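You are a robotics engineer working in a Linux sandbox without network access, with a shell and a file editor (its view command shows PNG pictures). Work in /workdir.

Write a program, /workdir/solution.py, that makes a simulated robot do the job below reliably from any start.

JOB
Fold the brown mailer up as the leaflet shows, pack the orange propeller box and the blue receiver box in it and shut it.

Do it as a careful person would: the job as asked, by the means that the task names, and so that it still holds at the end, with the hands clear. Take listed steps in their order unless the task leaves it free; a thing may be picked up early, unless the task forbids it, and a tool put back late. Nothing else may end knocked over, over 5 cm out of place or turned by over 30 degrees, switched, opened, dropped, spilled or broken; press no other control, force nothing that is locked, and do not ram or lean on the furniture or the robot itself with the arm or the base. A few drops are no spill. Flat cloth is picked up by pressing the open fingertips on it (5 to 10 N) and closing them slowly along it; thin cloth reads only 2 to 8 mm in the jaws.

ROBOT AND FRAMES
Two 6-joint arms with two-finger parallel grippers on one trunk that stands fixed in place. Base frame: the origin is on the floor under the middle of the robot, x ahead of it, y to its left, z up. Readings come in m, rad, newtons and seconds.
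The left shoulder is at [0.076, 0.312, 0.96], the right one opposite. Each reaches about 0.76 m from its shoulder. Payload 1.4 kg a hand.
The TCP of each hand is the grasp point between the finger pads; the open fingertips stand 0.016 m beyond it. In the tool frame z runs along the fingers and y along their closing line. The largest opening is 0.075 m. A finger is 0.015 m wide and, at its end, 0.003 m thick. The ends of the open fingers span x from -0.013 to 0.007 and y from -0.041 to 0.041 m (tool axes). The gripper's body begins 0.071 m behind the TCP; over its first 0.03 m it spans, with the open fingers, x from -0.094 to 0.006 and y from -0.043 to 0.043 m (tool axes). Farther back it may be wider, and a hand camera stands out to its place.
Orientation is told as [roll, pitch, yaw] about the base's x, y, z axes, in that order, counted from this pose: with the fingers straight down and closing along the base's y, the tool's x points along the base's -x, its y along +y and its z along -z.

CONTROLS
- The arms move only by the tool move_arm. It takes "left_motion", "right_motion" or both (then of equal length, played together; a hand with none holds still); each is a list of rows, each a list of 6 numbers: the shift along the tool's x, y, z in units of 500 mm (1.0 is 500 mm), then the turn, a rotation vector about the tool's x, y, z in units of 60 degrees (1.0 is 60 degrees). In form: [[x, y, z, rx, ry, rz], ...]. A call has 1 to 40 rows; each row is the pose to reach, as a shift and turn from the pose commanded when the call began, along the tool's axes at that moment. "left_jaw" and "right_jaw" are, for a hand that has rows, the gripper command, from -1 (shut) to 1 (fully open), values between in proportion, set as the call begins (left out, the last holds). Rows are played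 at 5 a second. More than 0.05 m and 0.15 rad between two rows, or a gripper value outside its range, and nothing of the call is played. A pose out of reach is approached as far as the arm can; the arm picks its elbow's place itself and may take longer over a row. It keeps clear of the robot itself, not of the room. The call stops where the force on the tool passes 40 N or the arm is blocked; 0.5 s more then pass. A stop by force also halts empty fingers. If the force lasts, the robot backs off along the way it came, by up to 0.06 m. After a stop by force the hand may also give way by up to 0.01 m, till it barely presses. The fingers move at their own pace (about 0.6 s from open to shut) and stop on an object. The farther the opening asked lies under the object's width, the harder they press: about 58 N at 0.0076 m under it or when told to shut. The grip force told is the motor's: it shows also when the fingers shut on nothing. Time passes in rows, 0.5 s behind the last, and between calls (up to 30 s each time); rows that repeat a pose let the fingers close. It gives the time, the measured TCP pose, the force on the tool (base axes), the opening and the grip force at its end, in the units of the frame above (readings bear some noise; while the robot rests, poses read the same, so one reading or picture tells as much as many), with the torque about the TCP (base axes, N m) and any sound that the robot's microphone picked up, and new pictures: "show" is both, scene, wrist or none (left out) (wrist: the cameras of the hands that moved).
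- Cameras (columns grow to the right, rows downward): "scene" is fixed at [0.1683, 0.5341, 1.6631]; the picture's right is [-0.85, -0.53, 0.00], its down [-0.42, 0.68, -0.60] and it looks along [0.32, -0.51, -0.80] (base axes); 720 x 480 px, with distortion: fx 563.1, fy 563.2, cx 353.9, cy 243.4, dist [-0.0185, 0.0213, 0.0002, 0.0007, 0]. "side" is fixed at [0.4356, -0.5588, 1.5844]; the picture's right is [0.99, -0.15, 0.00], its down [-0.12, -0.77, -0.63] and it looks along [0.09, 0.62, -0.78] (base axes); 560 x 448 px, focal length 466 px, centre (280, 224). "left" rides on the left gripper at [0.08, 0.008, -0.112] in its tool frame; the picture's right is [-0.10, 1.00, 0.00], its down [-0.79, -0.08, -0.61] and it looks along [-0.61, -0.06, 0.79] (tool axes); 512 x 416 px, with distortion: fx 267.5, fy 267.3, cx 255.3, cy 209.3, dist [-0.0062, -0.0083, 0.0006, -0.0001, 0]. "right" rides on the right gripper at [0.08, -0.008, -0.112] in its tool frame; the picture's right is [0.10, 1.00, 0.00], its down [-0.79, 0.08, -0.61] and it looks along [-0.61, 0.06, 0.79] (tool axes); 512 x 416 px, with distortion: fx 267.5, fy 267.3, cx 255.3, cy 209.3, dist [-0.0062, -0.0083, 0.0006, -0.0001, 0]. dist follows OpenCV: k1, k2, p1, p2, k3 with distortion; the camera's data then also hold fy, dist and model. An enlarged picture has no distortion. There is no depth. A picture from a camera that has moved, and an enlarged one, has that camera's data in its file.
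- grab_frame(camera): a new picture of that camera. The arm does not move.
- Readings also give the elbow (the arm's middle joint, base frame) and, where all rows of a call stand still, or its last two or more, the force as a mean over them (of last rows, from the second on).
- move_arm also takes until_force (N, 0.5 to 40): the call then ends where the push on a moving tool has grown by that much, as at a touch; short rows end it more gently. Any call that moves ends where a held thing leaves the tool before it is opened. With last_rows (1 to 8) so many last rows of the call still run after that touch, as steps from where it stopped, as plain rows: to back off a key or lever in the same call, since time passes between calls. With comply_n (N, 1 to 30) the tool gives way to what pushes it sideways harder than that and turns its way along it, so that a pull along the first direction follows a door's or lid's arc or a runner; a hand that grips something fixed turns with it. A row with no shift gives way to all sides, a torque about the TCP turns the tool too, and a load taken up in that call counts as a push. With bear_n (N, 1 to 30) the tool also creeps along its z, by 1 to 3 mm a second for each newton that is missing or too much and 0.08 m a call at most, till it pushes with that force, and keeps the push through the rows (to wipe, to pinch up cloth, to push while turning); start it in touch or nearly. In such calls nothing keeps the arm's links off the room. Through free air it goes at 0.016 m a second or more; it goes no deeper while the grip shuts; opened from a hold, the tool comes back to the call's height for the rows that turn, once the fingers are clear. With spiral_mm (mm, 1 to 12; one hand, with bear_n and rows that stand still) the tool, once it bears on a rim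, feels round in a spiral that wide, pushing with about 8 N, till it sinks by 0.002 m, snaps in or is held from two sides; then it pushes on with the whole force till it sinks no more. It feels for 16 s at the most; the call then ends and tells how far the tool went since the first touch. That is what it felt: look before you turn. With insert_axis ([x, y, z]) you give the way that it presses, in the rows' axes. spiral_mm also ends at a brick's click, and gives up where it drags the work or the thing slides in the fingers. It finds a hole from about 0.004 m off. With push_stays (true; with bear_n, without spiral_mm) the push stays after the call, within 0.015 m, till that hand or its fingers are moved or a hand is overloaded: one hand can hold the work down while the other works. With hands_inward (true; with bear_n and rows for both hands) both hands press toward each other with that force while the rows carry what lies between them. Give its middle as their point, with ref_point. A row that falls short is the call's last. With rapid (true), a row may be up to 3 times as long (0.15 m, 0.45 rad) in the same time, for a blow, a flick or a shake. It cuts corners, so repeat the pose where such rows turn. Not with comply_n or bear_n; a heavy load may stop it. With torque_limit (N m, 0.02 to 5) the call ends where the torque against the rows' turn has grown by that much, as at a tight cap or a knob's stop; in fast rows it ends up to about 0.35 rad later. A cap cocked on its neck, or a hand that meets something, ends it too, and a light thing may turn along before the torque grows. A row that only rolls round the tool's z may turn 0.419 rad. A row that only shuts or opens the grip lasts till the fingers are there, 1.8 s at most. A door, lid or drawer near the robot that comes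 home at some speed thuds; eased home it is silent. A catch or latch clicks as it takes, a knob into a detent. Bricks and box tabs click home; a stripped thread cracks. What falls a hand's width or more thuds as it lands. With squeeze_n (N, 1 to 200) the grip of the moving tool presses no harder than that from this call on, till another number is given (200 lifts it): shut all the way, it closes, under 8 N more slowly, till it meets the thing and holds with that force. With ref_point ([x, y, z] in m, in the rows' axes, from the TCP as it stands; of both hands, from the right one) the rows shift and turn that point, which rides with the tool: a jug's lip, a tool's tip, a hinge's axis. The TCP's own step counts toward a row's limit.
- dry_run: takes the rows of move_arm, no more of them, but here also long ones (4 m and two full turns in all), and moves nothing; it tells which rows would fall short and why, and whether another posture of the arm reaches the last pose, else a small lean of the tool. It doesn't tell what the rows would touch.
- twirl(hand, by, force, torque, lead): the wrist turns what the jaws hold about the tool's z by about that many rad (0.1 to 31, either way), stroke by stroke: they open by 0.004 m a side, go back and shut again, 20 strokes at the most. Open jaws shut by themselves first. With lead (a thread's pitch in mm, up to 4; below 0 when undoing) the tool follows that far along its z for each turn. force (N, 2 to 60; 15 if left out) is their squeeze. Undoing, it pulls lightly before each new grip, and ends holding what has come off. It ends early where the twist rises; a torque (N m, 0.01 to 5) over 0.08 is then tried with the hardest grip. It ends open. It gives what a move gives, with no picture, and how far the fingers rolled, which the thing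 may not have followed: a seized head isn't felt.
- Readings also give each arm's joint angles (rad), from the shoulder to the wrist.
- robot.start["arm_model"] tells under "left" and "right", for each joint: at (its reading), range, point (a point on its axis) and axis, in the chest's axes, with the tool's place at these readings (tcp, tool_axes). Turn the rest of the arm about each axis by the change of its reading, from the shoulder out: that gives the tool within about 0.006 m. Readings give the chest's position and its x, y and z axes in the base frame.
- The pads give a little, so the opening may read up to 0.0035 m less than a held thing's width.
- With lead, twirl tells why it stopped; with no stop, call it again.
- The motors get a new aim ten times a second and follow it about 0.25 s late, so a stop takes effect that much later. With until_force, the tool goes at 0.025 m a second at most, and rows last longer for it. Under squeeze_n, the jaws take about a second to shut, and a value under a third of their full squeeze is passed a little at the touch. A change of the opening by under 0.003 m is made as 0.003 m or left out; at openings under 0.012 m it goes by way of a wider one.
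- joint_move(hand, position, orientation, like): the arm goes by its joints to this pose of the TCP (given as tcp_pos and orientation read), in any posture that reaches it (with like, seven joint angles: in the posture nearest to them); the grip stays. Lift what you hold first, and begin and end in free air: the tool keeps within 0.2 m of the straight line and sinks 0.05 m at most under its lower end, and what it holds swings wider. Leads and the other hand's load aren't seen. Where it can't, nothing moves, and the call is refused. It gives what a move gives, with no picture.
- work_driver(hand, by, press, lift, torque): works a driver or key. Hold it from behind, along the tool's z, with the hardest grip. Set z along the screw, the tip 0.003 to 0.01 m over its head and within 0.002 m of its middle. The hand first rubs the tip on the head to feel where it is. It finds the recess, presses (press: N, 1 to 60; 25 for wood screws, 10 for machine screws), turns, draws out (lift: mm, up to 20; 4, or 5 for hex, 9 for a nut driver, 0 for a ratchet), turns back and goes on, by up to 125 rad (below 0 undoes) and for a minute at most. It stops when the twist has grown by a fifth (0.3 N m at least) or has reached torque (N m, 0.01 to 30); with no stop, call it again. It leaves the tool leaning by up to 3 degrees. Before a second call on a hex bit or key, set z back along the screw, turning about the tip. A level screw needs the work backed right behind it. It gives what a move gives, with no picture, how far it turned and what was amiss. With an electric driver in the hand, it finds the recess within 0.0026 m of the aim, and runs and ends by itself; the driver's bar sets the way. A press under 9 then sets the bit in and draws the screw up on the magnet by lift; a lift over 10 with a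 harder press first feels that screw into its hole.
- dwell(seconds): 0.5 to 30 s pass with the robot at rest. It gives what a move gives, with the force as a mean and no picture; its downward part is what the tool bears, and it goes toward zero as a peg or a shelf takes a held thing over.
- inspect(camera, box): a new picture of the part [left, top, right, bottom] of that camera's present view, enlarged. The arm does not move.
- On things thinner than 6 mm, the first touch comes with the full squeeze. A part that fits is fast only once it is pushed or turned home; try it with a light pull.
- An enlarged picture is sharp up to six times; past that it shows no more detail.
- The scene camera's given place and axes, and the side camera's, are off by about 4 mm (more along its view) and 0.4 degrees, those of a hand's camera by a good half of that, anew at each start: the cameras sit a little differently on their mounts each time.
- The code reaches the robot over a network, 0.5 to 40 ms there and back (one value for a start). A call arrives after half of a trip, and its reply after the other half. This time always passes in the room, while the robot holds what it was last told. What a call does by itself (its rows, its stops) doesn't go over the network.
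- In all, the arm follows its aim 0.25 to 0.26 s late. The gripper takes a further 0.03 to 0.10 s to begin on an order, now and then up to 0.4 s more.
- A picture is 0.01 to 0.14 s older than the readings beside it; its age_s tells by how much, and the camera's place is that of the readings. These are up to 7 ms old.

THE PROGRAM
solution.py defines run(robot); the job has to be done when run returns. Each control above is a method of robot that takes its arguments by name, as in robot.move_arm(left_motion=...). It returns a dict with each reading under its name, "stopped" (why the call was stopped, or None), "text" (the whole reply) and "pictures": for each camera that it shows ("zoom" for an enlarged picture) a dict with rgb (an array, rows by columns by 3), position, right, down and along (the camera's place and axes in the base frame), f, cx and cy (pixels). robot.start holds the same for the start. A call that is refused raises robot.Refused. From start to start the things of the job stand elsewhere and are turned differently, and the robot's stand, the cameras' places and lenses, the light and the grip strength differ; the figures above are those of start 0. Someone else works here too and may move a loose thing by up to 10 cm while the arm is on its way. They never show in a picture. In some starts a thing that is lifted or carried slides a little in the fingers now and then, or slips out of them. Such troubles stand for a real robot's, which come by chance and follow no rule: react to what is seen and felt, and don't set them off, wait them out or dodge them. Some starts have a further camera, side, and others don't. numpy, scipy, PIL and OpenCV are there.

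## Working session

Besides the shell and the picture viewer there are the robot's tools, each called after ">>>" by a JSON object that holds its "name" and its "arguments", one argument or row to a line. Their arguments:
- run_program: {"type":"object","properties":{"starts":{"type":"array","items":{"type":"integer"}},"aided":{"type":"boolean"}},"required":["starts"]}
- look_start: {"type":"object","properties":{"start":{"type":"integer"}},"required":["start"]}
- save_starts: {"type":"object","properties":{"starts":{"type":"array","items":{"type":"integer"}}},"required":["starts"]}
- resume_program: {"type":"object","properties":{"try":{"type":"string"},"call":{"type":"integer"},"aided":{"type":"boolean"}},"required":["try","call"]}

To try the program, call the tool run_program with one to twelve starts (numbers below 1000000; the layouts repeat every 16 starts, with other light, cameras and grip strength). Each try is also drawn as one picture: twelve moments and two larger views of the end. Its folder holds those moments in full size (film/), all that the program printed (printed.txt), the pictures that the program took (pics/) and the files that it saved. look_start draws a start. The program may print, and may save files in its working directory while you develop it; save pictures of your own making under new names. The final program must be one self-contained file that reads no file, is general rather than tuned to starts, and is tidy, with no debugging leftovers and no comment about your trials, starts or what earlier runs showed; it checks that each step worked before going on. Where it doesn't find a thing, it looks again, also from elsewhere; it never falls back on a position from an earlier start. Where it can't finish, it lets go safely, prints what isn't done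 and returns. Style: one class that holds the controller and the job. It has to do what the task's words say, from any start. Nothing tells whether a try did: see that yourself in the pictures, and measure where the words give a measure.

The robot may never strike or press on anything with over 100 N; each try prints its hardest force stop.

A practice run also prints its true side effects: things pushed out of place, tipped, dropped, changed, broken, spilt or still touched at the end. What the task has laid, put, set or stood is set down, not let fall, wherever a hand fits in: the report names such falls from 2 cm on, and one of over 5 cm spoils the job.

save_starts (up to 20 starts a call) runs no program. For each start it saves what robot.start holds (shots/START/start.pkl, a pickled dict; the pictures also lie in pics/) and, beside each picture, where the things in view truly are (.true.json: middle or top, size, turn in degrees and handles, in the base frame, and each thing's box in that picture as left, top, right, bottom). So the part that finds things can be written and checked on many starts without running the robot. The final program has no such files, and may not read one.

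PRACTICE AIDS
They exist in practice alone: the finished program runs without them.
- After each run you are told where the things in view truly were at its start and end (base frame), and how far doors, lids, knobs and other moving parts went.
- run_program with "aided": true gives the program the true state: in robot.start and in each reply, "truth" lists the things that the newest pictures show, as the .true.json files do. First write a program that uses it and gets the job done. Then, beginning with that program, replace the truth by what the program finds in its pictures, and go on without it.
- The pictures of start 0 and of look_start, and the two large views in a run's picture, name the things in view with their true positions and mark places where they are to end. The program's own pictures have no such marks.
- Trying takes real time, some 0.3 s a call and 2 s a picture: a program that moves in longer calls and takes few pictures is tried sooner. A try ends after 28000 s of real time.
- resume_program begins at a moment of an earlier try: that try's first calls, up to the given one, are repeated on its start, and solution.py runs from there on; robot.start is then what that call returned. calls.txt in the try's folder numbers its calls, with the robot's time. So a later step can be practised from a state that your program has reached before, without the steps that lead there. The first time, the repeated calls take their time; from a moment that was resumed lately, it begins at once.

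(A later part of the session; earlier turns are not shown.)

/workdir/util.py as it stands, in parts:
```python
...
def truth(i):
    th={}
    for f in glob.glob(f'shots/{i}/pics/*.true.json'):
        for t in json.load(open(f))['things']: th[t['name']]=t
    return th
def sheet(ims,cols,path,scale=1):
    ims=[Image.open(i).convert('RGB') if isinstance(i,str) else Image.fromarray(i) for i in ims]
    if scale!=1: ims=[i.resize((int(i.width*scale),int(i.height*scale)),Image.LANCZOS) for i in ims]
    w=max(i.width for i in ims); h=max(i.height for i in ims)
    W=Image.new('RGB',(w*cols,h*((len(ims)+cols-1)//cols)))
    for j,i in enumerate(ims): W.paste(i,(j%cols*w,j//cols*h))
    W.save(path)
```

```bash
cd /workdir; python3 - <<'E'
from util import *
ims=[]
for d in ('003_start2','004_start10','005_start15'):
    for h in('left','right'):
        f=sorted(glob.glob(f'runs/{d}/pics/*{h}.png'))
        im=np.array(Image.open(f[min(5,len(f)-1)]).convert('RGB')); ims.append(cv2.resize(im[150:,106:406],None,fx=1.6,fy=1.6,interpolation=cv2.INTER_CUBIC))
sheet(ims,3,'v/a.png')
for i in range(16):
    t=truth(i); print(i,[(k[:10],v.get('centre'),v.get('yaw')) for k,v in t.items() if k in('scrap tray','top deck')],t['brown mailer']['centre'])
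s=pickle.load(open('shots/3/start.pkl','rb')); print(s.keys()); print({k:(v if k!='rgb' else v.shape) for k,v in s['pictures']['left'].items()}); print(t['brown mailer'],t['orange propeller box'])
E
```

```text
0 [] [0.483, 0.06, 0.741]
1 [] [0.324, -0.042, 0.741]
2 [('top deck', [0.459, 0.6, 0.766], -90.0), ('scrap tray', [0.469, 0.345, 0.755], -90.0)] [0.392, -0.06, 0.741]
3 [('scrap tray', [0.369, 0.495, 0.755], -90.0), ('top deck', [0.359, 0.75, 0.766], -90.0)] [0.299, 0.006, 0.741]
4 [('scrap tray', [0.469, 0.395, 0.755], -90.0), ('top deck', [0.459, 0.65, 0.766], -90.0)] [0.464, -0.021, 0.741]
5 [] [0.447, 0.033, 0.741]
6 [] [0.424, -0.001, 0.741]
7 [('scrap tray', [0.369, 0.445, 0.755], -90.0), ('top deck', [0.359, 0.7, 0.766], -90.0)] [0.337, 0.014, 0.741]
8 [] [0.391, -0.023, 0.741]
9 [] [0.463, -0.127, 0.741]
10 [('scrap tray', [0.519, 0.495, 0.755], -90.0), ('top deck', [0.509, 0.75, 0.766], -90.0)] [0.472, -0.019, 0.741]
11 [('scrap tray', [0.369, 0.395, 0.755], -90.0)] [0.299, -0.056, 0.741]
12 [] [0.35, 0.031, 0.741]
13 [] [0.464, -0.135, 0.741]
14 [('scrap tray', [0.519, 0.345, 0.755], -90.0), ('top deck', [0.509, 0.6, 0.766], -90.0)] [0.47, -0.167, 0.741]
15 [('scrap tray', [0.519, 0.445, 0.755], -90.0)] [0.451, 0.067, 0.741]
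dict_keys(['stopped', 'text', 'time_s', 'left_tcp_pos', 'left_orientation', 'left_force', 'left_moment', 'left_grip_width', 'left_finger_force', 'left_joint angles', 'left_elbow', 'right_tcp_pos', 'right_orientation', 'right_force', 'right_moment', 'right_grip_width', 'right_finger_force', 'right_joint angles', 'right_elbow', 'chest position', 'chest axes', 'pictures', 'arm_model'])
{'position': array([0.2517, 0.5248, 1.0632]), 'right': array([0.094 , 0.9956, 0.0095]), 'down': array([ 0.7879, -0.0803,  0.6105]), 'along': array([ 0.6086, -0.0499, -0.792 ]), 'f': 267.5, 'cx': 255.3, 'cy': 209.3, 'fy': 267.3, 'dist': array([-0.0062, -0.0083,  0.0006, -0.0001,  0.    ]), 'model': 'radial', 'age_s': 0.036, 'rgb': (416, 512, 3)}
{'name': 'brown mailer', 'centre': [0.451, 0.067, 0.741], 'size': [0.171, 0.102, 0.002], 'yaw': -89.0, 'tilt': 0, 'foot_top_z': [0.74, 0.742], 'box': [-8, 194, 103, 242]} {'name': 'orange propeller box', 'centre': [0.656, 0.296, 0.748], 'size': [0.11, 0.038, 0.017], 'yaw': -115.0, 'tilt': 0, 'foot_top_z': [0.74, 0.757], 'box': [187, 278, 221, 302]}
```

View /workdir/v/a.png

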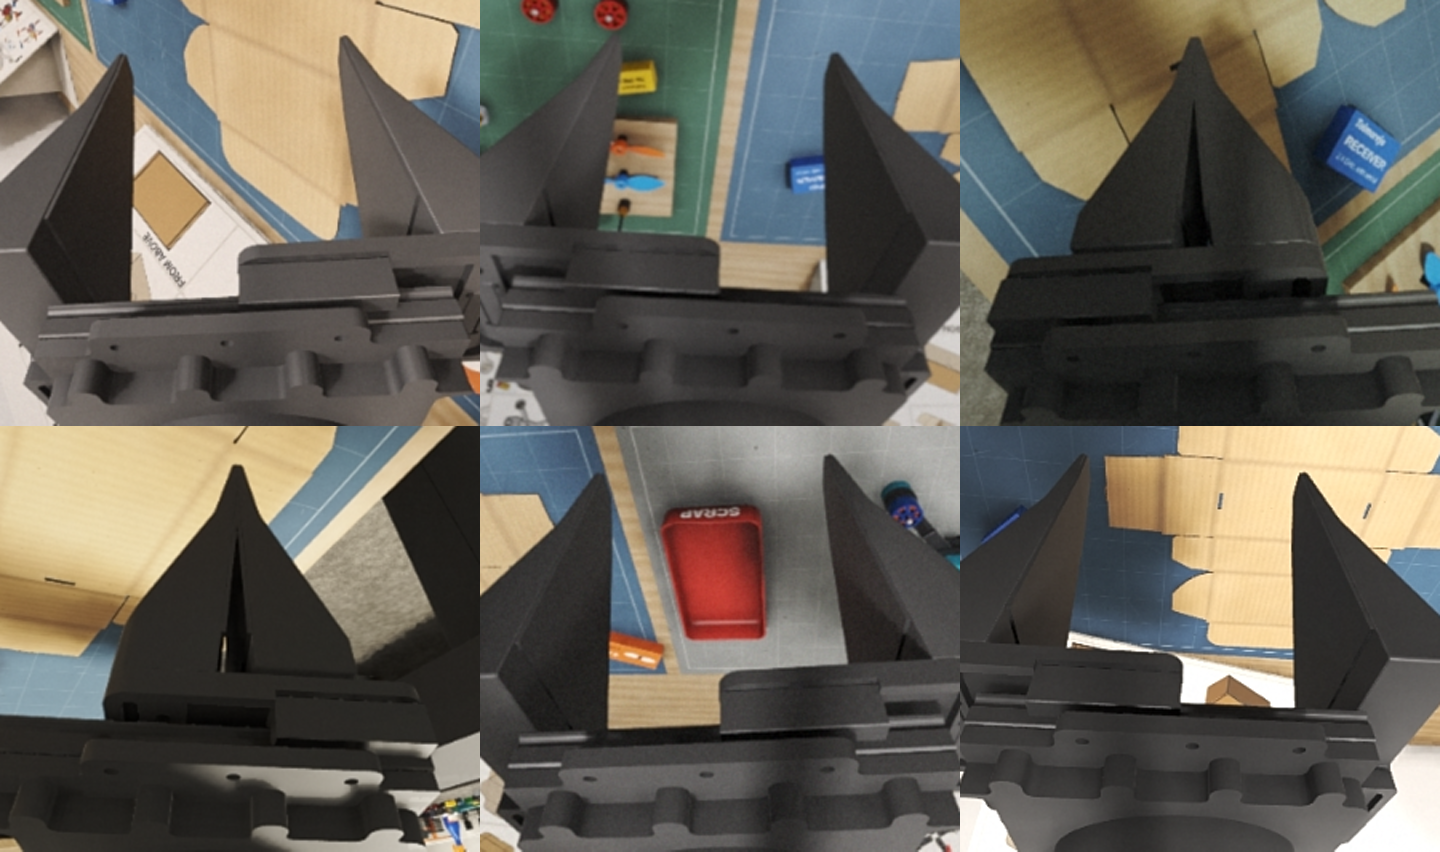

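```bash
cd /workdir; ls; wc -l *.py; cat lib0.py; cat lib1.py
```

```text
cal.pkl
cal1.py
cal2.py
cal3.py
calc.py
e1.py
e10.py
e2.py
e3.py
e4.py
e5.py
e6.py
e7.py
e8.py
e9.py
fit.py
geo.py
kin.py
lib0.py
lib1.py
ov1.py
pics
runs
shots
solution.py
start0
t1.py
t2.py
t3.py
util.py
v
   32 cal1.py
   38 cal2.py
   18 cal3.py
    1 calc.py
   15 e1.py
   33 e10.py
   17 e2.py
   16 e3.py
   25 e4.py
   26 e5.py
   18 e6.py
   19 e7.py
   22 e8.py
   23 e9.py
   54 fit.py
   72 geo.py
    7 kin.py
   87 lib0.py
   75 lib1.py
   25 ov1.py
  258 solution.py
   14 t1.py
   11 t2.py
   28 t3.py
   32 util.py
  966 total
import numpy as np, cv2, time, pickle
from scipy.spatial.transform import Rotation as Rot
np.set_printoptions(precision=4,suppress=True,linewidth=200)
R0=np.diag([-1.,1.,-1.])
def rpy(r,p,y): return Rot.from_euler('xyz',[r,p,y],degrees=True).as_matrix()@R0
def read_pose(rep,h): return np.array(rep[h+'_tcp_pos']),Rot.from_euler('xyz',rep[h+'_orientation']).as_matrix()@R0
class B:
    def __init__(s,robot):
        s.r=robot; s.last=robot.start
        s.cmd={h:read_pose(robot.start,h) for h in('left','right')}
    def rows(s,h,poses):
        p0,Ra=s.cmd[h]
        return [list(np.r_[Ra.T@(p-p0)/0.5,Rot.from_matrix(Ra.T@R).as_rotvec()/np.radians(60)]) for p,R in poses]
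    def interp(s,a,b,n):
        rv=Rot.from_matrix(a[1].T@b[1]).as_rotvec()
        return [(a[0]+(b[0]-a[0])*k/n,a[1]@Rot.from_rotvec(rv*k/n).as_matrix()) for k in range(1,n+1)]
    def nsteps(s,a,b,step):
        return max(1,int(np.ceil(max(np.linalg.norm(b[0]-a[0])/step,Rot.from_matrix(a[1].T@b[1]).magnitude()/(step*3)))))
    def play(s,paths,jaws={},**kw):
        n=max(len(p) for p in paths.values())
        paths={h:p+[p[-1]]*(n-len(p)) for h,p in paths.items()}
        for i in range(0,n,40):
            a={}
            for h,p in paths.items():
                a[h+'_motion']=s.rows(h,p[i:i+40])
                if h in jaws: a[h+'_jaw']=jaws[h]
            k=dict(kw)
            if i+40<n: k.pop('show',None)
            if getattr(s,'dry',0): print('DRY',{k:v for k,v in s.r.dry_run(**{k:v for k,v in a.items() if 'motion' in k}).items() if k=='text'})
            s.last=s.r.move_arm(**a,**k)
            if getattr(s,'dry',0): print('TXT',s.last['text'][:300],'...',s.last['text'][-200:])
            for h,p in paths.items(): s.cmd[h]=p[i:i+40][-1]
            if not s.last['text'].startswith('time_s') and not s.last['stopped']: print('NOTE',s.last['text'].split('time_s')[0])
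            if s.last['stopped']:
                print('STOP',s.last['stopped'][:60])
                if 'commanded pose is now the measured' in s.last['stopped']:
                    for h in paths: s.cmd[h]=read_pose(s.last,h)
                else: print(s.last['stopped'])
                break
        return s.last
    def go(s,step=0.03,jaws={},show=None,hold=0,kw={},**t):
        t={h:(np.array(v[0],float),v[1]) for h,v in t.items()}
        n=max(s.nsteps(s.cmd[h],t[h],step) for h in t)
        k=dict(kw)
        if show: k['show']=show
        return s.play({h:s.interp(s.cmd[h],t[h],n)+[t[h]]*hold for h in t},jaws,**k)
    def rep(s,h,tag=''):
        p,R=read_pose(s.last,h); c=s.cmd[h]
        print(tag,h,'t',s.last['time_s'],'pos',p,'err mm',np.round((p-c[0])*1000,1),'rot',np.round(Rot.from_matrix(R@c[1].T).as_rotvec(degrees=True),1),'F',s.last[h+'_force'],'w',s.last[h+'_grip_width'])
def project(p,P):
    d=np.asarray(P,float)-p['position']
    z=d@p['along']; x=d@p['right']/z; y=d@p['down']/z
    if 'dist' in p:
        k1,k2,p1,p2,k3=p['dist']; r2=x*x+y*y; s=1+k1*r2+k2*r2*r2+k3*r2**3
        x,y=x*s+2*p1*x*y+p2*(r2+2*x*x), y*s+p1*(r2+2*y*y)+2*p2*x*y
    return np.stack([p['f']*x+p['cx'],p.get('fy',p['f'])*y+p['cy']],-1)
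def zoom(b,cam,P,half):
    p=b.pic=getattr(b,'pic',None) or b.r.grab_frame(camera=cam)['pictures'][cam]
    uv=project(p,P); r=p['f']*half/np.linalg.norm(np.array(P)-p['position'])
    H,W=p['rgb'].shape[:2]
    return b.r.inspect(camera=cam,box=[int(max(0,uv[0]-r)),int(max(0,uv[1]-r)),int(min(W,uv[0]+r)),int(min(H,uv[1]+r))])
JJ=[0,1,3,4,5,6]
def rotm(a,t):
    K=np.array([[0,-a[2],a[1]],[a[2],0,-a[0]],[-a[1],a[0],0]]); return np.eye(3)+np.sin(t)*K+(1-np.cos(t))*K@K
class Arm:
    def __init__(s,m,chest=(0,0,0.96)):
        s.at=np.array(m['at'])[JJ]; s.rng=np.array(m['range'])[JJ]; s.pt=np.array(m['point'])[JJ]+chest
        s.ax=np.array(m['axis'])[JJ]; s.ax/=np.linalg.norm(s.ax,axis=1)[:,None]
        s.tcp=np.array(m['tcp'])+chest; s.R=Rot.from_matrix(np.array(m['tool_axes']).T).as_matrix()
    def fk(s,q,full=False):
        R=np.eye(3); t=np.zeros(3); pts=[]; axs=[]
        for i in range(6):
            pts.append(R@s.pt[i]+t); axs.append(R@s.ax[i])
            Q=rotm(s.ax[i],q[i]-s.at[i]); t=t+R@(s.pt[i]-Q@s.pt[i]); R=R@Q
        if full: return R@s.tcp+t,R@s.R,np.array(pts),np.array(axs)
        return R@s.tcp+t,R@s.R
    def ik(s,p,R,q0=None,it=0,lim=True):
        sg=np.sign(s.pt[0][1]); W=p-R@[0.044,0,0.1663]-[0.06,0.3*sg,0.96]; psi=np.arctan2(W[1],W[0])
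        M=rotm([0,0,1],-psi)@R@R0; a=np.arcsin(np.clip(-M[1,2],-1,1)); phi=np.arctan2(M[0,2],M[2,2]); c=np.arctan2(M[1,0],M[1,1])
        r=np.hypot(W[0],W[1])-0.02+0.074*np.sin(phi); z=W[2]+0.074*np.cos(phi); L1,L2=0.264,np.hypot(.245,.06)
        ce=(r*r+z*z-L1*L1-L2*L2)/(2*L1*L2); e=np.arccos(np.clip(ce,-1,1))
        q2=np.arctan2(r,z)-np.arctan2(L2*np.sin(e),L1+L2*np.cos(e)); q3=e+np.arctan2(.06,.245)
        q=np.array([-sg*psi,q2,q3,phi+np.pi-q2-q3,np.pi/2+sg*a,sg*c])
        return q,max(0,ce-1)*0.13+max(0,-s.margin(q))*0.2
    def margin(s,q): return np.minimum(q-s.rng[:,0],s.rng[:,1]-q).min()
def joints(rep,h): return np.array(rep[h+'_joint angles'])[JJ]
def things(rep): return {t['name'].replace('brown mailer ',''):t for t in rep.get('truth',[])}
def grav(A,q):
    a,R,pts,axs=A.fk(q,True)
    coms=[(pts[1]+pts[2])/2,(pts[2]+pts[3])/2,pts[4],pts[5],a+R@[-0.04,0,-0.08]]; ms=[1.5,1.0,.45,.4,.6]; first=[1,2,3,4,5]
    return np.array([sum(np.cross(c-pts[i],[0,0,-9.8*m])@axs[i] for c,m,f in zip(coms,ms,first) if f>=i) for i in range(6)])
def truefk(A,x,q):
    a,R=A.fk(q+x['off']+np.array(x['sag'])*grav(A,q))
    a=a+R@x['tp']; R=R@Rot.from_rotvec(x['tr']).as_matrix()
    B=Rot.from_rotvec(x['br']).as_matrix(); return A.pt[0]+B@(a-A.pt[0])+x['bp'],B@R
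def unit(v): v=np.array(v,float); return v/np.linalg.norm(v)
def frame(z,y=None,x=None):
    z=unit(z)
    if y is not None: y=unit(np.array(y)-z*(z@y)); x=np.cross(y,z)
    else: x=unit(np.array(x)-z*(z@x)); y=np.cross(z,x)
    return np.c_[x,y,z]
class C(B):
    """poses are true fingertip poses in the mailer frame (mm)"""
    def __init__(s,robot,st):
        B.__init__(s,robot); s.A={h:Arm(robot.start['arm_model'][h]) for h in s.cmd}; s.x={h:CAL[st,h] for h in s.cmd}
        s.q={h:joints(robot.start,h) for h in s.cmd}; s.seen={'brown mailer':dict(centre=[.392,-.06],yaw=-84)}; s.upd(robot.start); s.setframe()
        s.tgt={h:s.tip(h) for h in s.cmd}
    def upd(s,r):
        s.seen.update(things(r))
    def setframe(s):
        m=s.seen['brown mailer']; s.o=np.r_[m['centre'][:2],0.74]; s.M=Rot.from_euler('z',m['yaw'],degrees=True).as_matrix()
    def tip(s,h):
        a,R=truefk(s.A[h],s.x[h],joints(s.last,h)); return s.M.T@(a+R@[0,0,0.016]-s.o)*1000,s.M.T@R
    def tocmd(s,h,p,R):
        R=s.M@R; p=s.o+s.M@np.array(p)/1000-R@[0,0,0.016]; a,Ra=p,R; A=s.A[h]
        for _ in range(3):
            q,e=A.ik(a,Ra,s.q[h],it=20); s.q[h]=q; f,F=A.fk(q); t,T=truefk(A,s.x[h],q)
            a=p-(t-f); Ra=R@T.T@F
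        if e>2e-3: raise Exception(('IK short',h,round(e,3),np.degrees(q).round()))
        return a,Ra
    def mv(s,step=20,jaws={},hold=2,show=None,kw={},**w):
        paths={}
        w={h:(v if isinstance(v,list) else [v]) for h,v in w.items()}
        for h,ws in w.items():
            P=[]
            for p,R in ws:
                t=(np.array(p,float),R); a=s.tgt[h]
                n=max(1,int(np.ceil(max(np.linalg.norm(t[0]-a[0])/step,Rot.from_matrix(a[1].T@R).magnitude()/min(0.13,step*0.01)))))
                P+=s.interp(a,t,n); s.tgt[h]=t
            P=[s.tocmd(h,*x) for x in P]; paths[h]=P+[P[-1]]*hold
        k=dict(kw)
        if show: k['show']=show
        r=s.play(paths,jaws,**k); s.upd(r)
        if r['stopped']:
            for h in paths: s.tgt[h]=s.tip(h)
        return r
    def say(s,tag,h,*parts):
        p,R=s.tip(h); t=things(s.last)
        print(tag,h[0],'tip',p.round(1),'err',(p-s.tgt[h][0]).round(1),'F',(s.M.T@s.last[h+'_force']).round(1),'w',round(s.last[h+'_grip_width']*1000,1),[t[k]['now'] if k in t else None for k in parts],
          *([ (s.M.T@(t['brown mailer']['centre']-s.o)*1000).round().astype(int),t['brown mailer']['yaw'],t['brown mailer']['tilt']] if 'brown mailer' in t else []))
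    def zoom(s,p,half=80,cam='scene'):
        r=zoom(s,cam,s.o+s.M@np.array(p)/1000,half/1000); s.upd(r); s.last=dict(s.last,truth=r['truth']); return r
    def touch(s,h,p,R,f=3.0,step=1.0,lim=18,v=False):
        p=np.array(p,float)
        for k in range(lim):
            s.mv(**{h:(p,R)},hold=1)
            if v: s.say('  t',h)
            if s.last[h+'_force'][2]>f and s.tip(h)[0][2]-p[2]>0.8: break
            p[2]-=step
        return p
    def sync(s):
        for h in s.cmd:
            s.last=s.r.joint_move(hand=h,position=s.last[h+'_tcp_pos'],orientation=s.last[h+'_orientation']) if 0 else s.last
        p={h:(s.last[h+'_tcp_pos'],s.last[h+'_orientation']) for h in s.cmd}
        for h in s.cmd: s.r.joint_move(hand=h,position=list(p[h][0]),orientation=list(p[h][1]))
    def cloud(s,h,p,R,w):
        sg=1 if h=='left' else -1; s.tocmd(h,p,R)
        return np.vstack([handpts(sg,w)@R.T+p,(armpts(sg,s.q[h]+s.x[h]['off'])+np.array(s.x[h]['bp'])*1000-s.o*1000)@s.M])
    def gap(s,l,r): return round(cKDTree(s.cloud('left',*l)).query(s.cloud('right',*r))[0].min())
def lean(R,a): return R@Rot.from_rotvec([0,-np.radians(a),0]).as_matrix()
def shelf(P): 
    e=np.stack([P[:,0]-165,P[:,2]-872],1); return (np.linalg.norm(np.maximum(e,0),axis=1)+np.minimum(e.max(1),0)).min()
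```

```bash
cd /workdir; cat geo.py; cat fit.py; cat util.py; cat calc.py
```

```text
from scipy.spatial import cKDTree
def Rx(a): c,s=np.cos(a),np.sin(a); return np.array([[1,0,0],[0,c,-s],[0,s,c]])
def Ry(a): c,s=np.cos(a),np.sin(a); return np.array([[c,0,s],[0,1,0],[-s,0,c]])
def Rz(a): c,s=np.cos(a),np.sin(a); return np.array([[c,-s,0],[s,c,0],[0,0,1]])
def boxpts(lo,hi,st):
    g=[np.linspace(a,b,max(2,int(np.ceil((b-a)/st))+1)) for a,b in zip(lo,hi)]
    P=np.stack(np.meshgrid(*g,indexing='ij'),-1).reshape(-1,3)
    return P[((P==lo)|(P==hi)).any(1)]
def cylpts(a,b,r,st):
    a,b=np.array(a,float),np.array(b,float); d=b-a; L=np.linalg.norm(d); d/=L
    u=np.cross(d,[.3,.5,.81]); u/=np.linalg.norm(u); v=np.cross(d,u); t=np.linspace(0,2*np.pi,int(2*np.pi*r/st)+1)[:-1]
    ring=np.outer(np.cos(t),u)+np.outer(np.sin(t),v)
    return np.vstack([a+d*s+ring*r for s in np.linspace(0,L,int(L/st)+2)]+[a+ring[::2]*r/2,b+ring[::2]*r/2,[a,b]])
def fingerpts():
    P=[]
    for d in np.r_[0,3,7,np.arange(12,85,6)]:
        x0=np.interp(d,[0,16,40,58,68,72,90],[-8,-20,-40,-60,-90,-95,-95]); x1=np.interp(d,[0,30],[4.5,6]); t=np.interp(d,[0,30,75,90],[3,9.5,25,25])
        for x in np.linspace(x0,x1,int((x1-x0)/7)+2):
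            tt=3+(t-3)*np.clip((x-x0)/(-20-x0+1e-9),.45,1) if x<-20 else t
            P+=[(x,0,-d),(x,tt,-d)]+([(x,tt/2,-d)] if tt>10 and x in(x0,x1) else [])
    return np.array(P)
FING=fingerpts()   # relative to the fingertip (z=0 at the tip), pad at y=0
def bodypts(sg):
    return np.vstack([boxpts([-94,-43,-101],[6,43,-87],10),cylpts([-48,0,-101],[-48,0,-206],30,11),boxpts([-104,-15,-128],[-80,15,-91],10),
        boxpts([-15,-6+8*sg,-135],[66,6+8*sg,-123],12),boxpts([66,-13+8*sg,-146],[97,13+8*sg,-115],10)])
BODY={1:bodypts(1),-1:bodypts(-1)}
def handpts(sg,w): return np.vstack([FING+[0,w/2,0],(FING+[0,w/2,0])*[1,-1,1],BODY[sg]])
def armpts(sg,q):
    "base frame, mm"
    B=Rz(-sg*q[0]); S=np.array([60,300*sg,960])+B@[20,0,0]; E=S+B@Ry(q[1])@[0,0,264]; F=B@Ry(q[1]+q[2]); J4=E+F@[-60,0,245]
    G=B@Ry(q[1]+q[2]+q[3]-np.pi); W=J4+G@[0,0,-74]; y=B[:,1]
    return np.vstack([cylpts(W+G[:,0]*25,W+G[:,0]*90,33,12),cylpts(W+G[:,0]*35+G[:,2]*30,J4,30,14),cylpts(J4-y*42,J4+y*42,36,14),cylpts(J4,E+F@[-60,0,0],36,16),cylpts(E-y*50,E+y*50,50,18)])
def mirror(P): return [(-x,y) for x,y in P]
def sym(P): return P+mirror(P[::-1])
PAN={'base':(None,None,None,sym([(86,-51),(86,51)])),
 'front wall':('base',(0,-51),(0,-1),sym([(84,-51),(84,-108.2),(10.5,-108.2),(9.1,-103),(5.2,-99.2)])),
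 'back wall':('base',(0,51),(0,1),sym([(84,51),(84,108)])),
 'lid':('back wall',(0,108),(0,1),sym([(78,108),(78,207.7)])),
 'tuck flap':('lid',(0,207.7),(0,1),sym([(74,207.7),(74,238),(72.3,247),(67.5,254),(60.5,259),(52,260.5)]))}
for nm,s in (('left ',-1),('right ',1)):
    m=(lambda P:P) if s>0 else mirror
    ear=[(83.4,53),(127,53),(130.5,57),(130.5,91.5),(106,106),(83.4,107)]
    PAN[nm+'front ear']=('front wall',(83.4*s,0),(s,0),m([(x,-y) for x,y in ear])); PAN[nm+'back ear']=('back wall',(83.4*s,0),(s,0),m(ear))
    PAN[nm+'outer wall']=('base',(86*s,0),(s,0),m([(86,-52),(142.8,-52),(142.8,52),(86,52)]))
    PAN[nm+'wall top']=(nm+'outer wall',(142.8*s,0),(s,0),m([(142.8,-49.3),(147.5,-49.3),(147.5,49.3),(142.8,49.3)]))
    PAN[nm+'inner wall']=(nm+'wall top',(147.5*s,0),(s,0),m([(147.5,-49.3),(203.6,-46.3),(203.6,46.3),(147.5,49.3)]))
    PAN[nm+'lid wing']=('lid',(77.4*s,0),(s,0),m([(77.4,110),(92,114),(100,120),(110,130),(120,142.5),(127,154),(127,187),(77.4,204.5)]))
def frames(ang):
    T={'base':(np.eye(3),np.array([0,0,.75]))}
    for n,(par,o,d,_) in PAN.items():
        if par is None: continue
        R,t=T[par]; Q=rotm([d[1],-d[0],0],np.radians(ang.get(n,0))); o=np.r_[o,0.]
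        T[n]=(R@Q,t+R@(o-Q@o))
    return T
def polydist(P,poly):
    a=np.array(poly,float); b=np.roll(a,-1,0); d=b-a; v=P[:,None,:2]-a
    t=np.clip((v*d).sum(-1)/(d*d).sum(-1),0,1); e=np.linalg.norm(v-t[...,None]*d,axis=-1).min(1)
    cr=((a[:,1]>P[:,None,1])!=(b[:,1]>P[:,None,1]))&(v[...,0]<v[...,1]*d[:,0]/(d[:,1]+1e-12))
    return np.hypot(np.where(cr.sum(1)%2,0,e),P[:,2])
def clear(P,ang,skip=()):
    T=frames(ang); return {n:polydist((P-T[n][1])@T[n][0],PAN[n][3]).min() for n in PAN if n not in skip}
def draw(clouds,ang,path,c=(0,0,100),half=260,px=420):
    T=frames(ang); out=[]
    for V in (np.array([[1,0,0],[0,1,0]]),np.array([[1,0,0],[0,0,1]]),np.array([[0,1,0],[0,0,1]])):
        im=np.full((px,px,3),255,np.uint8); f=lambda P:(((P-c)@V.T)*[1,-1]*px/2/half+px/2).astype(np.int32)
        for P,col in zip(clouds,((255,0,0),(0,0,255),(0,160,0))):
            for u in f(P): cv2.circle(im,tuple(map(int,u)),0,col,-1)
        for n in PAN: cv2.polylines(im,[f(np.c_[PAN[n][3],np.zeros(len(PAN[n][3]))]@T[n][0].T+T[n][1])],True,(150,90,0),1,cv2.LINE_AA)
        out.append(im)
    im=np.hstack(out)
    if path: cv2.imwrite(path,im[...,::-1])
    return im
from util import *
from scipy.spatial.transform import Rotation as Rot
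from scipy.optimize import least_squares
from scipy.ndimage import map_coordinates
HALF=[(0,-97.8),(5.2,-99.2),(9.1,-103),(10.5,-108.2),(84,-108.2),(84,-107),(106,-106),(130.5,-91.5),(130.5,-57),(127,-53),(131,-52),(143.5,-52),(143.5,-49.3),(203.6,-46.3),(203.6,46.3),(143.5,49.3),(143.5,52),(131,52),(127,53),(130.5,57),(130.5,91.5),(106,106),(84,107),(84,110.5),(92,114),(100,120),(110,130),(120,142.5),(127,154),(127,187),(78,204.5),(78,208.5),(74,208.5),(74,238),(72.3,247),(67.5,254),(60.5,259),(52,260.5)]
OUT=np.array(HALF+[(-x,y) for x,y in HALF[::-1][:-1]],float)/1000
def samples(poly,step=0.005,minlen=0.008):
    P=[];T=[]
    for a,b in zip(poly,np.roll(poly,-1,0)):
        L=np.linalg.norm(b-a)
        if L<minlen: continue
        n=max(1,int(L/step))
        for k in range(n): P.append(a+(b-a)*(0.15+0.7*(k+.5)/n if L<0.03 else (0.003+(L-0.006)*(k+.5)/n)/L)); T.append((b-a)/L)
    return np.array(P),np.array(T)
def warm(rgb):
    f=rgb.astype(np.float32); return (f[...,0]-f[...,2])/(f.sum(-1)+30)
def moved(p,x):
    R=Rot.from_rotvec(x[3:]).as_matrix(); q=dict(p)
    q['position']=p['position']+x[:3]
    for k in('right','down','along'): q[k]=R@p[k]
    return q
def edges(p,P,T,rng,W,Lin):
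    uv=project(p,P); t=project(p,P+T*1e-3)-uv; t/=np.linalg.norm(t,axis=1)[:,None]
    n=np.c_[-t[:,1],t[:,0]]  # outward
    s=np.arange(-rng-3,rng+3.1,0.5)
    Q=uv[:,None]+n[:,None]*s[None,:,None]
    w=map_coordinates(W,[Q[...,1],Q[...,0]],order=1,cval=np.nan)
    l=map_coordinates(Lin,[Q[...,1],Q[...,0]],order=1,cval=np.nan)
    g=np.nan_to_num(l[:,:-2]-l[:,2:])[:,5:-5]
    ok=(w[:,:-12]>0.07)&(w[:,12:]<-0.03)
    g=np.where(ok,g,0); k=g.argmax(1); good=g.max(1)>4
    d=np.zeros(len(P))
    for i in np.where(good)[0]:
        a=max(0,k[i]-3); gg=np.maximum(g[i,a:k[i]+4],0); d[i]=(gg*s[6:-6][a:k[i]+4]).sum()/gg.sum()
    return uv+n*d[:,None],n,good
def fitcam(p,o,yaw,rngs=(25,12,6,3)):
    P2,T2=samples(OUT); c,s=np.cos(yaw),np.sin(yaw); R=np.array([[c,-s],[s,c]])
    P=np.c_[P2@R.T+o[:2],np.full(len(P2),0.7415)]; T=np.c_[T2@R.T,np.zeros(len(P2))]
    W=warm(p['rgb']); Lin=p['rgb'][...,0].astype(np.float32); x=np.zeros(6)
    for r in rngs:
        E,n,g=edges(moved(p,x),P,T,r,W,Lin)
        f=lambda x:np.r_[((project(moved(p,x),P[g])-E[g])*n[g]).sum(1),x[:3]/0.02,x[3:]/0.1]
        x=least_squares(f,x,loss='soft_l1' if r>6 else 'cauchy',f_scale=max(.5,r/6),x_scale=0.01).x
    res=f(x)[:-6]
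    return x,g,res,P2
if __name__=='__main__':
    np.set_printoptions(precision=1,suppress=True,linewidth=200)
    log=pickle.load(open('runs/003_start2/log.pkl','rb'))
    for f,l in zip(sorted(glob.glob('runs/003_start2/pics/*left.png'))[1:],log):
        p=loadpic(f); x,g,res,_=fitcam(p,np.array([0.392,-0.06]),np.radians(-84))
        tcp=np.array(l['left_tcp_pos']); d=p['position']+x[:3]+Rot.from_rotvec(x[3:]).apply(tcp-p['position'])-tcp
        print(f[-12:],x[:3]*1000,np.degrees(x[3:]),g.sum(),round(np.median(abs(res)),2),'tcp err',d*1000)
    for c in ('scene','side'):
        p=loadpic(f'runs/003_start2/pics/000_{c}.png'); x,g,res,_=fitcam(p,np.array([0.392,-0.06]),np.radians(-84));print(c,x[:3]*1000,np.degrees(x[3:]),g.sum(),round(np.median(abs(res)),2))
import json,pickle,numpy as np,cv2,glob,os
from PIL import Image
def loadpic(path):
    d=json.load(open(path[:-4]+'.json'))
    d={k:(np.array(v) if isinstance(v,list) else v) for k,v in d.items()}
    d['rgb']=np.array(Image.open(path).convert('RGB'))
    return d
def project(p,P):
    d=np.asarray(P,float)-p['position']
    z=d@p['along']; x=d@p['right']/z; y=d@p['down']/z
    if 'dist' in p:
        k1,k2,p1,p2,k3=p['dist']; r2=x*x+y*y; s=1+k1*r2+k2*r2*r2+k3*r2**3
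        x,y=x*s+2*p1*x*y+p2*(r2+2*x*x), y*s+p1*(r2+2*y*y)+2*p2*x*y
    return np.stack([p['f']*x+p['cx'],p.get('fy',p['f'])*y+p['cy']],-1)
def ortho(p,o,yaw,xr,yr,res,z=0.742):
    xs=np.arange(xr[0],xr[1],res); ys=np.arange(yr[1],yr[0],-res)
    X,Y=np.meshgrid(xs,ys); c,s=np.cos(yaw),np.sin(yaw)
    P=np.stack([o[0]+c*X-s*Y,o[1]+s*X+c*Y,np.full_like(X,z)],-1)
    uv=project(p,P).astype(np.float32)
    return cv2.remap(p['rgb'],uv[...,0],uv[...,1],cv2.INTER_CUBIC)
def truth(i):
    th={}
    for f in glob.glob(f'shots/{i}/pics/*.true.json'):
        for t in json.load(open(f))['things']: th[t['name']]=t
    return th
def sheet(ims,cols,path,scale=1):
    ims=[Image.open(i).convert('RGB') if isinstance(i,str) else Image.fromarray(i) for i in ims]
    if scale!=1: ims=[i.resize((int(i.width*scale),int(i.height*scale)),Image.LANCZOS) for i in ims]
    w=max(i.width for i in ims); h=max(i.height for i in ims)
    W=Image.new('RGB',(w*cols,h*((len(ims)+cols-1)//cols)))
    for j,i in enumerate(ims): W.paste(i,(j%cols*w,j//cols*h))
    W.save(path)
CAL={(2, 'left'): {'off': [-0.011542, -0.007269, 0.000135, 0.046503, -0.048635, 0.033497], 'tp': [0.003535, 0.001142, -0.001154], 'tr': [-0.003504, -0.00065, -0.033433], 'bp': [0.012366, 0.004792, -0.001821], 'br': [0.008159, -0.009732, 0.003412], 'sag': [-0.0, 0.00098, 0.001123, 0.005844, 0.004043, 4e-05]}, (2, 'right'): {'off': [0.001727, 0.003532, -0.006871, 0.046814, 0.011456, -0.002601], 'tp': [0.003684, -0.002812, -0.004571], 'tr': [0.001459, 0.001147, -0.001163], 'bp': [0.010455, 0.000695, -0.003892], 'br': [-0.000366, -0.014766, 0.000482], 'sag': [0.0, 0.000521, 0.001586, 0.008748, 0.017227, -0.000181]}, (10, 'left'): {'off': [-0.001274, 0.001131, 0.021093, 0.007682, -0.008655, 0.00879], 'tp': [-0.001681, 0.000658, 0.000265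], 'tr': [-0.003529, -0.000398, -0.009783], 'bp': [0.007524, 0.000453, -0.003687], 'br': [0.005508, -0.032096, 0.000191], 'sag': [-0.0, 0.000818, 0.000926, 0.005133, 0.00471, -0.00014]}, (10, 'right'): {'off': [0.003432, -0.001283, -0.009141, 0.021778, 0.002216, 0.014807], 'tp': [-0.000124, 0.001653, 0.001537], 'tr': [0.000443, -0.000271, 0.013243], 'bp': [0.00551, -0.001277, -0.002672], 'br': [-0.006482, -0.012566, 0.001167], 'sag': [-0.0, 0.00079, 0.000728, 0.010946, 0.00628, 0.00021]}, (15, 'left'): {'off': [-0.007815, -0.007183, -0.000814, 0.022419, -0.04766, -0.006953], 'tp': [-0.000722, 0.002354, 0.000698], 'tr': [0.002939, -0.004469, 0.005247], 'bp': [0.008911, 0.003203, -0.002206], 'br': [0.00926, -0.009612, 0.002966], 'sag': [0.0, 0.000555, 0.00184, 0.008161, 0.009612, 3.8e-05]}, (15, 'right'): {'off': [0.000329, -0.014538, 0.005088, -0.001612, 0.004932, 0.00228], 'tp': [0.002343, 0.001077, -0.006838], 'tr': [-0.006483, -0.001768, 0.001112], 'bp': [-5.7e-05, 0.000414, -0.003832], 'br': [-0.006475, -0.009714, 0.00031], 'sag': [0.0, 0.000891, 0.000231, 0.008868, 0.005215, -1.3e-05]}}
```

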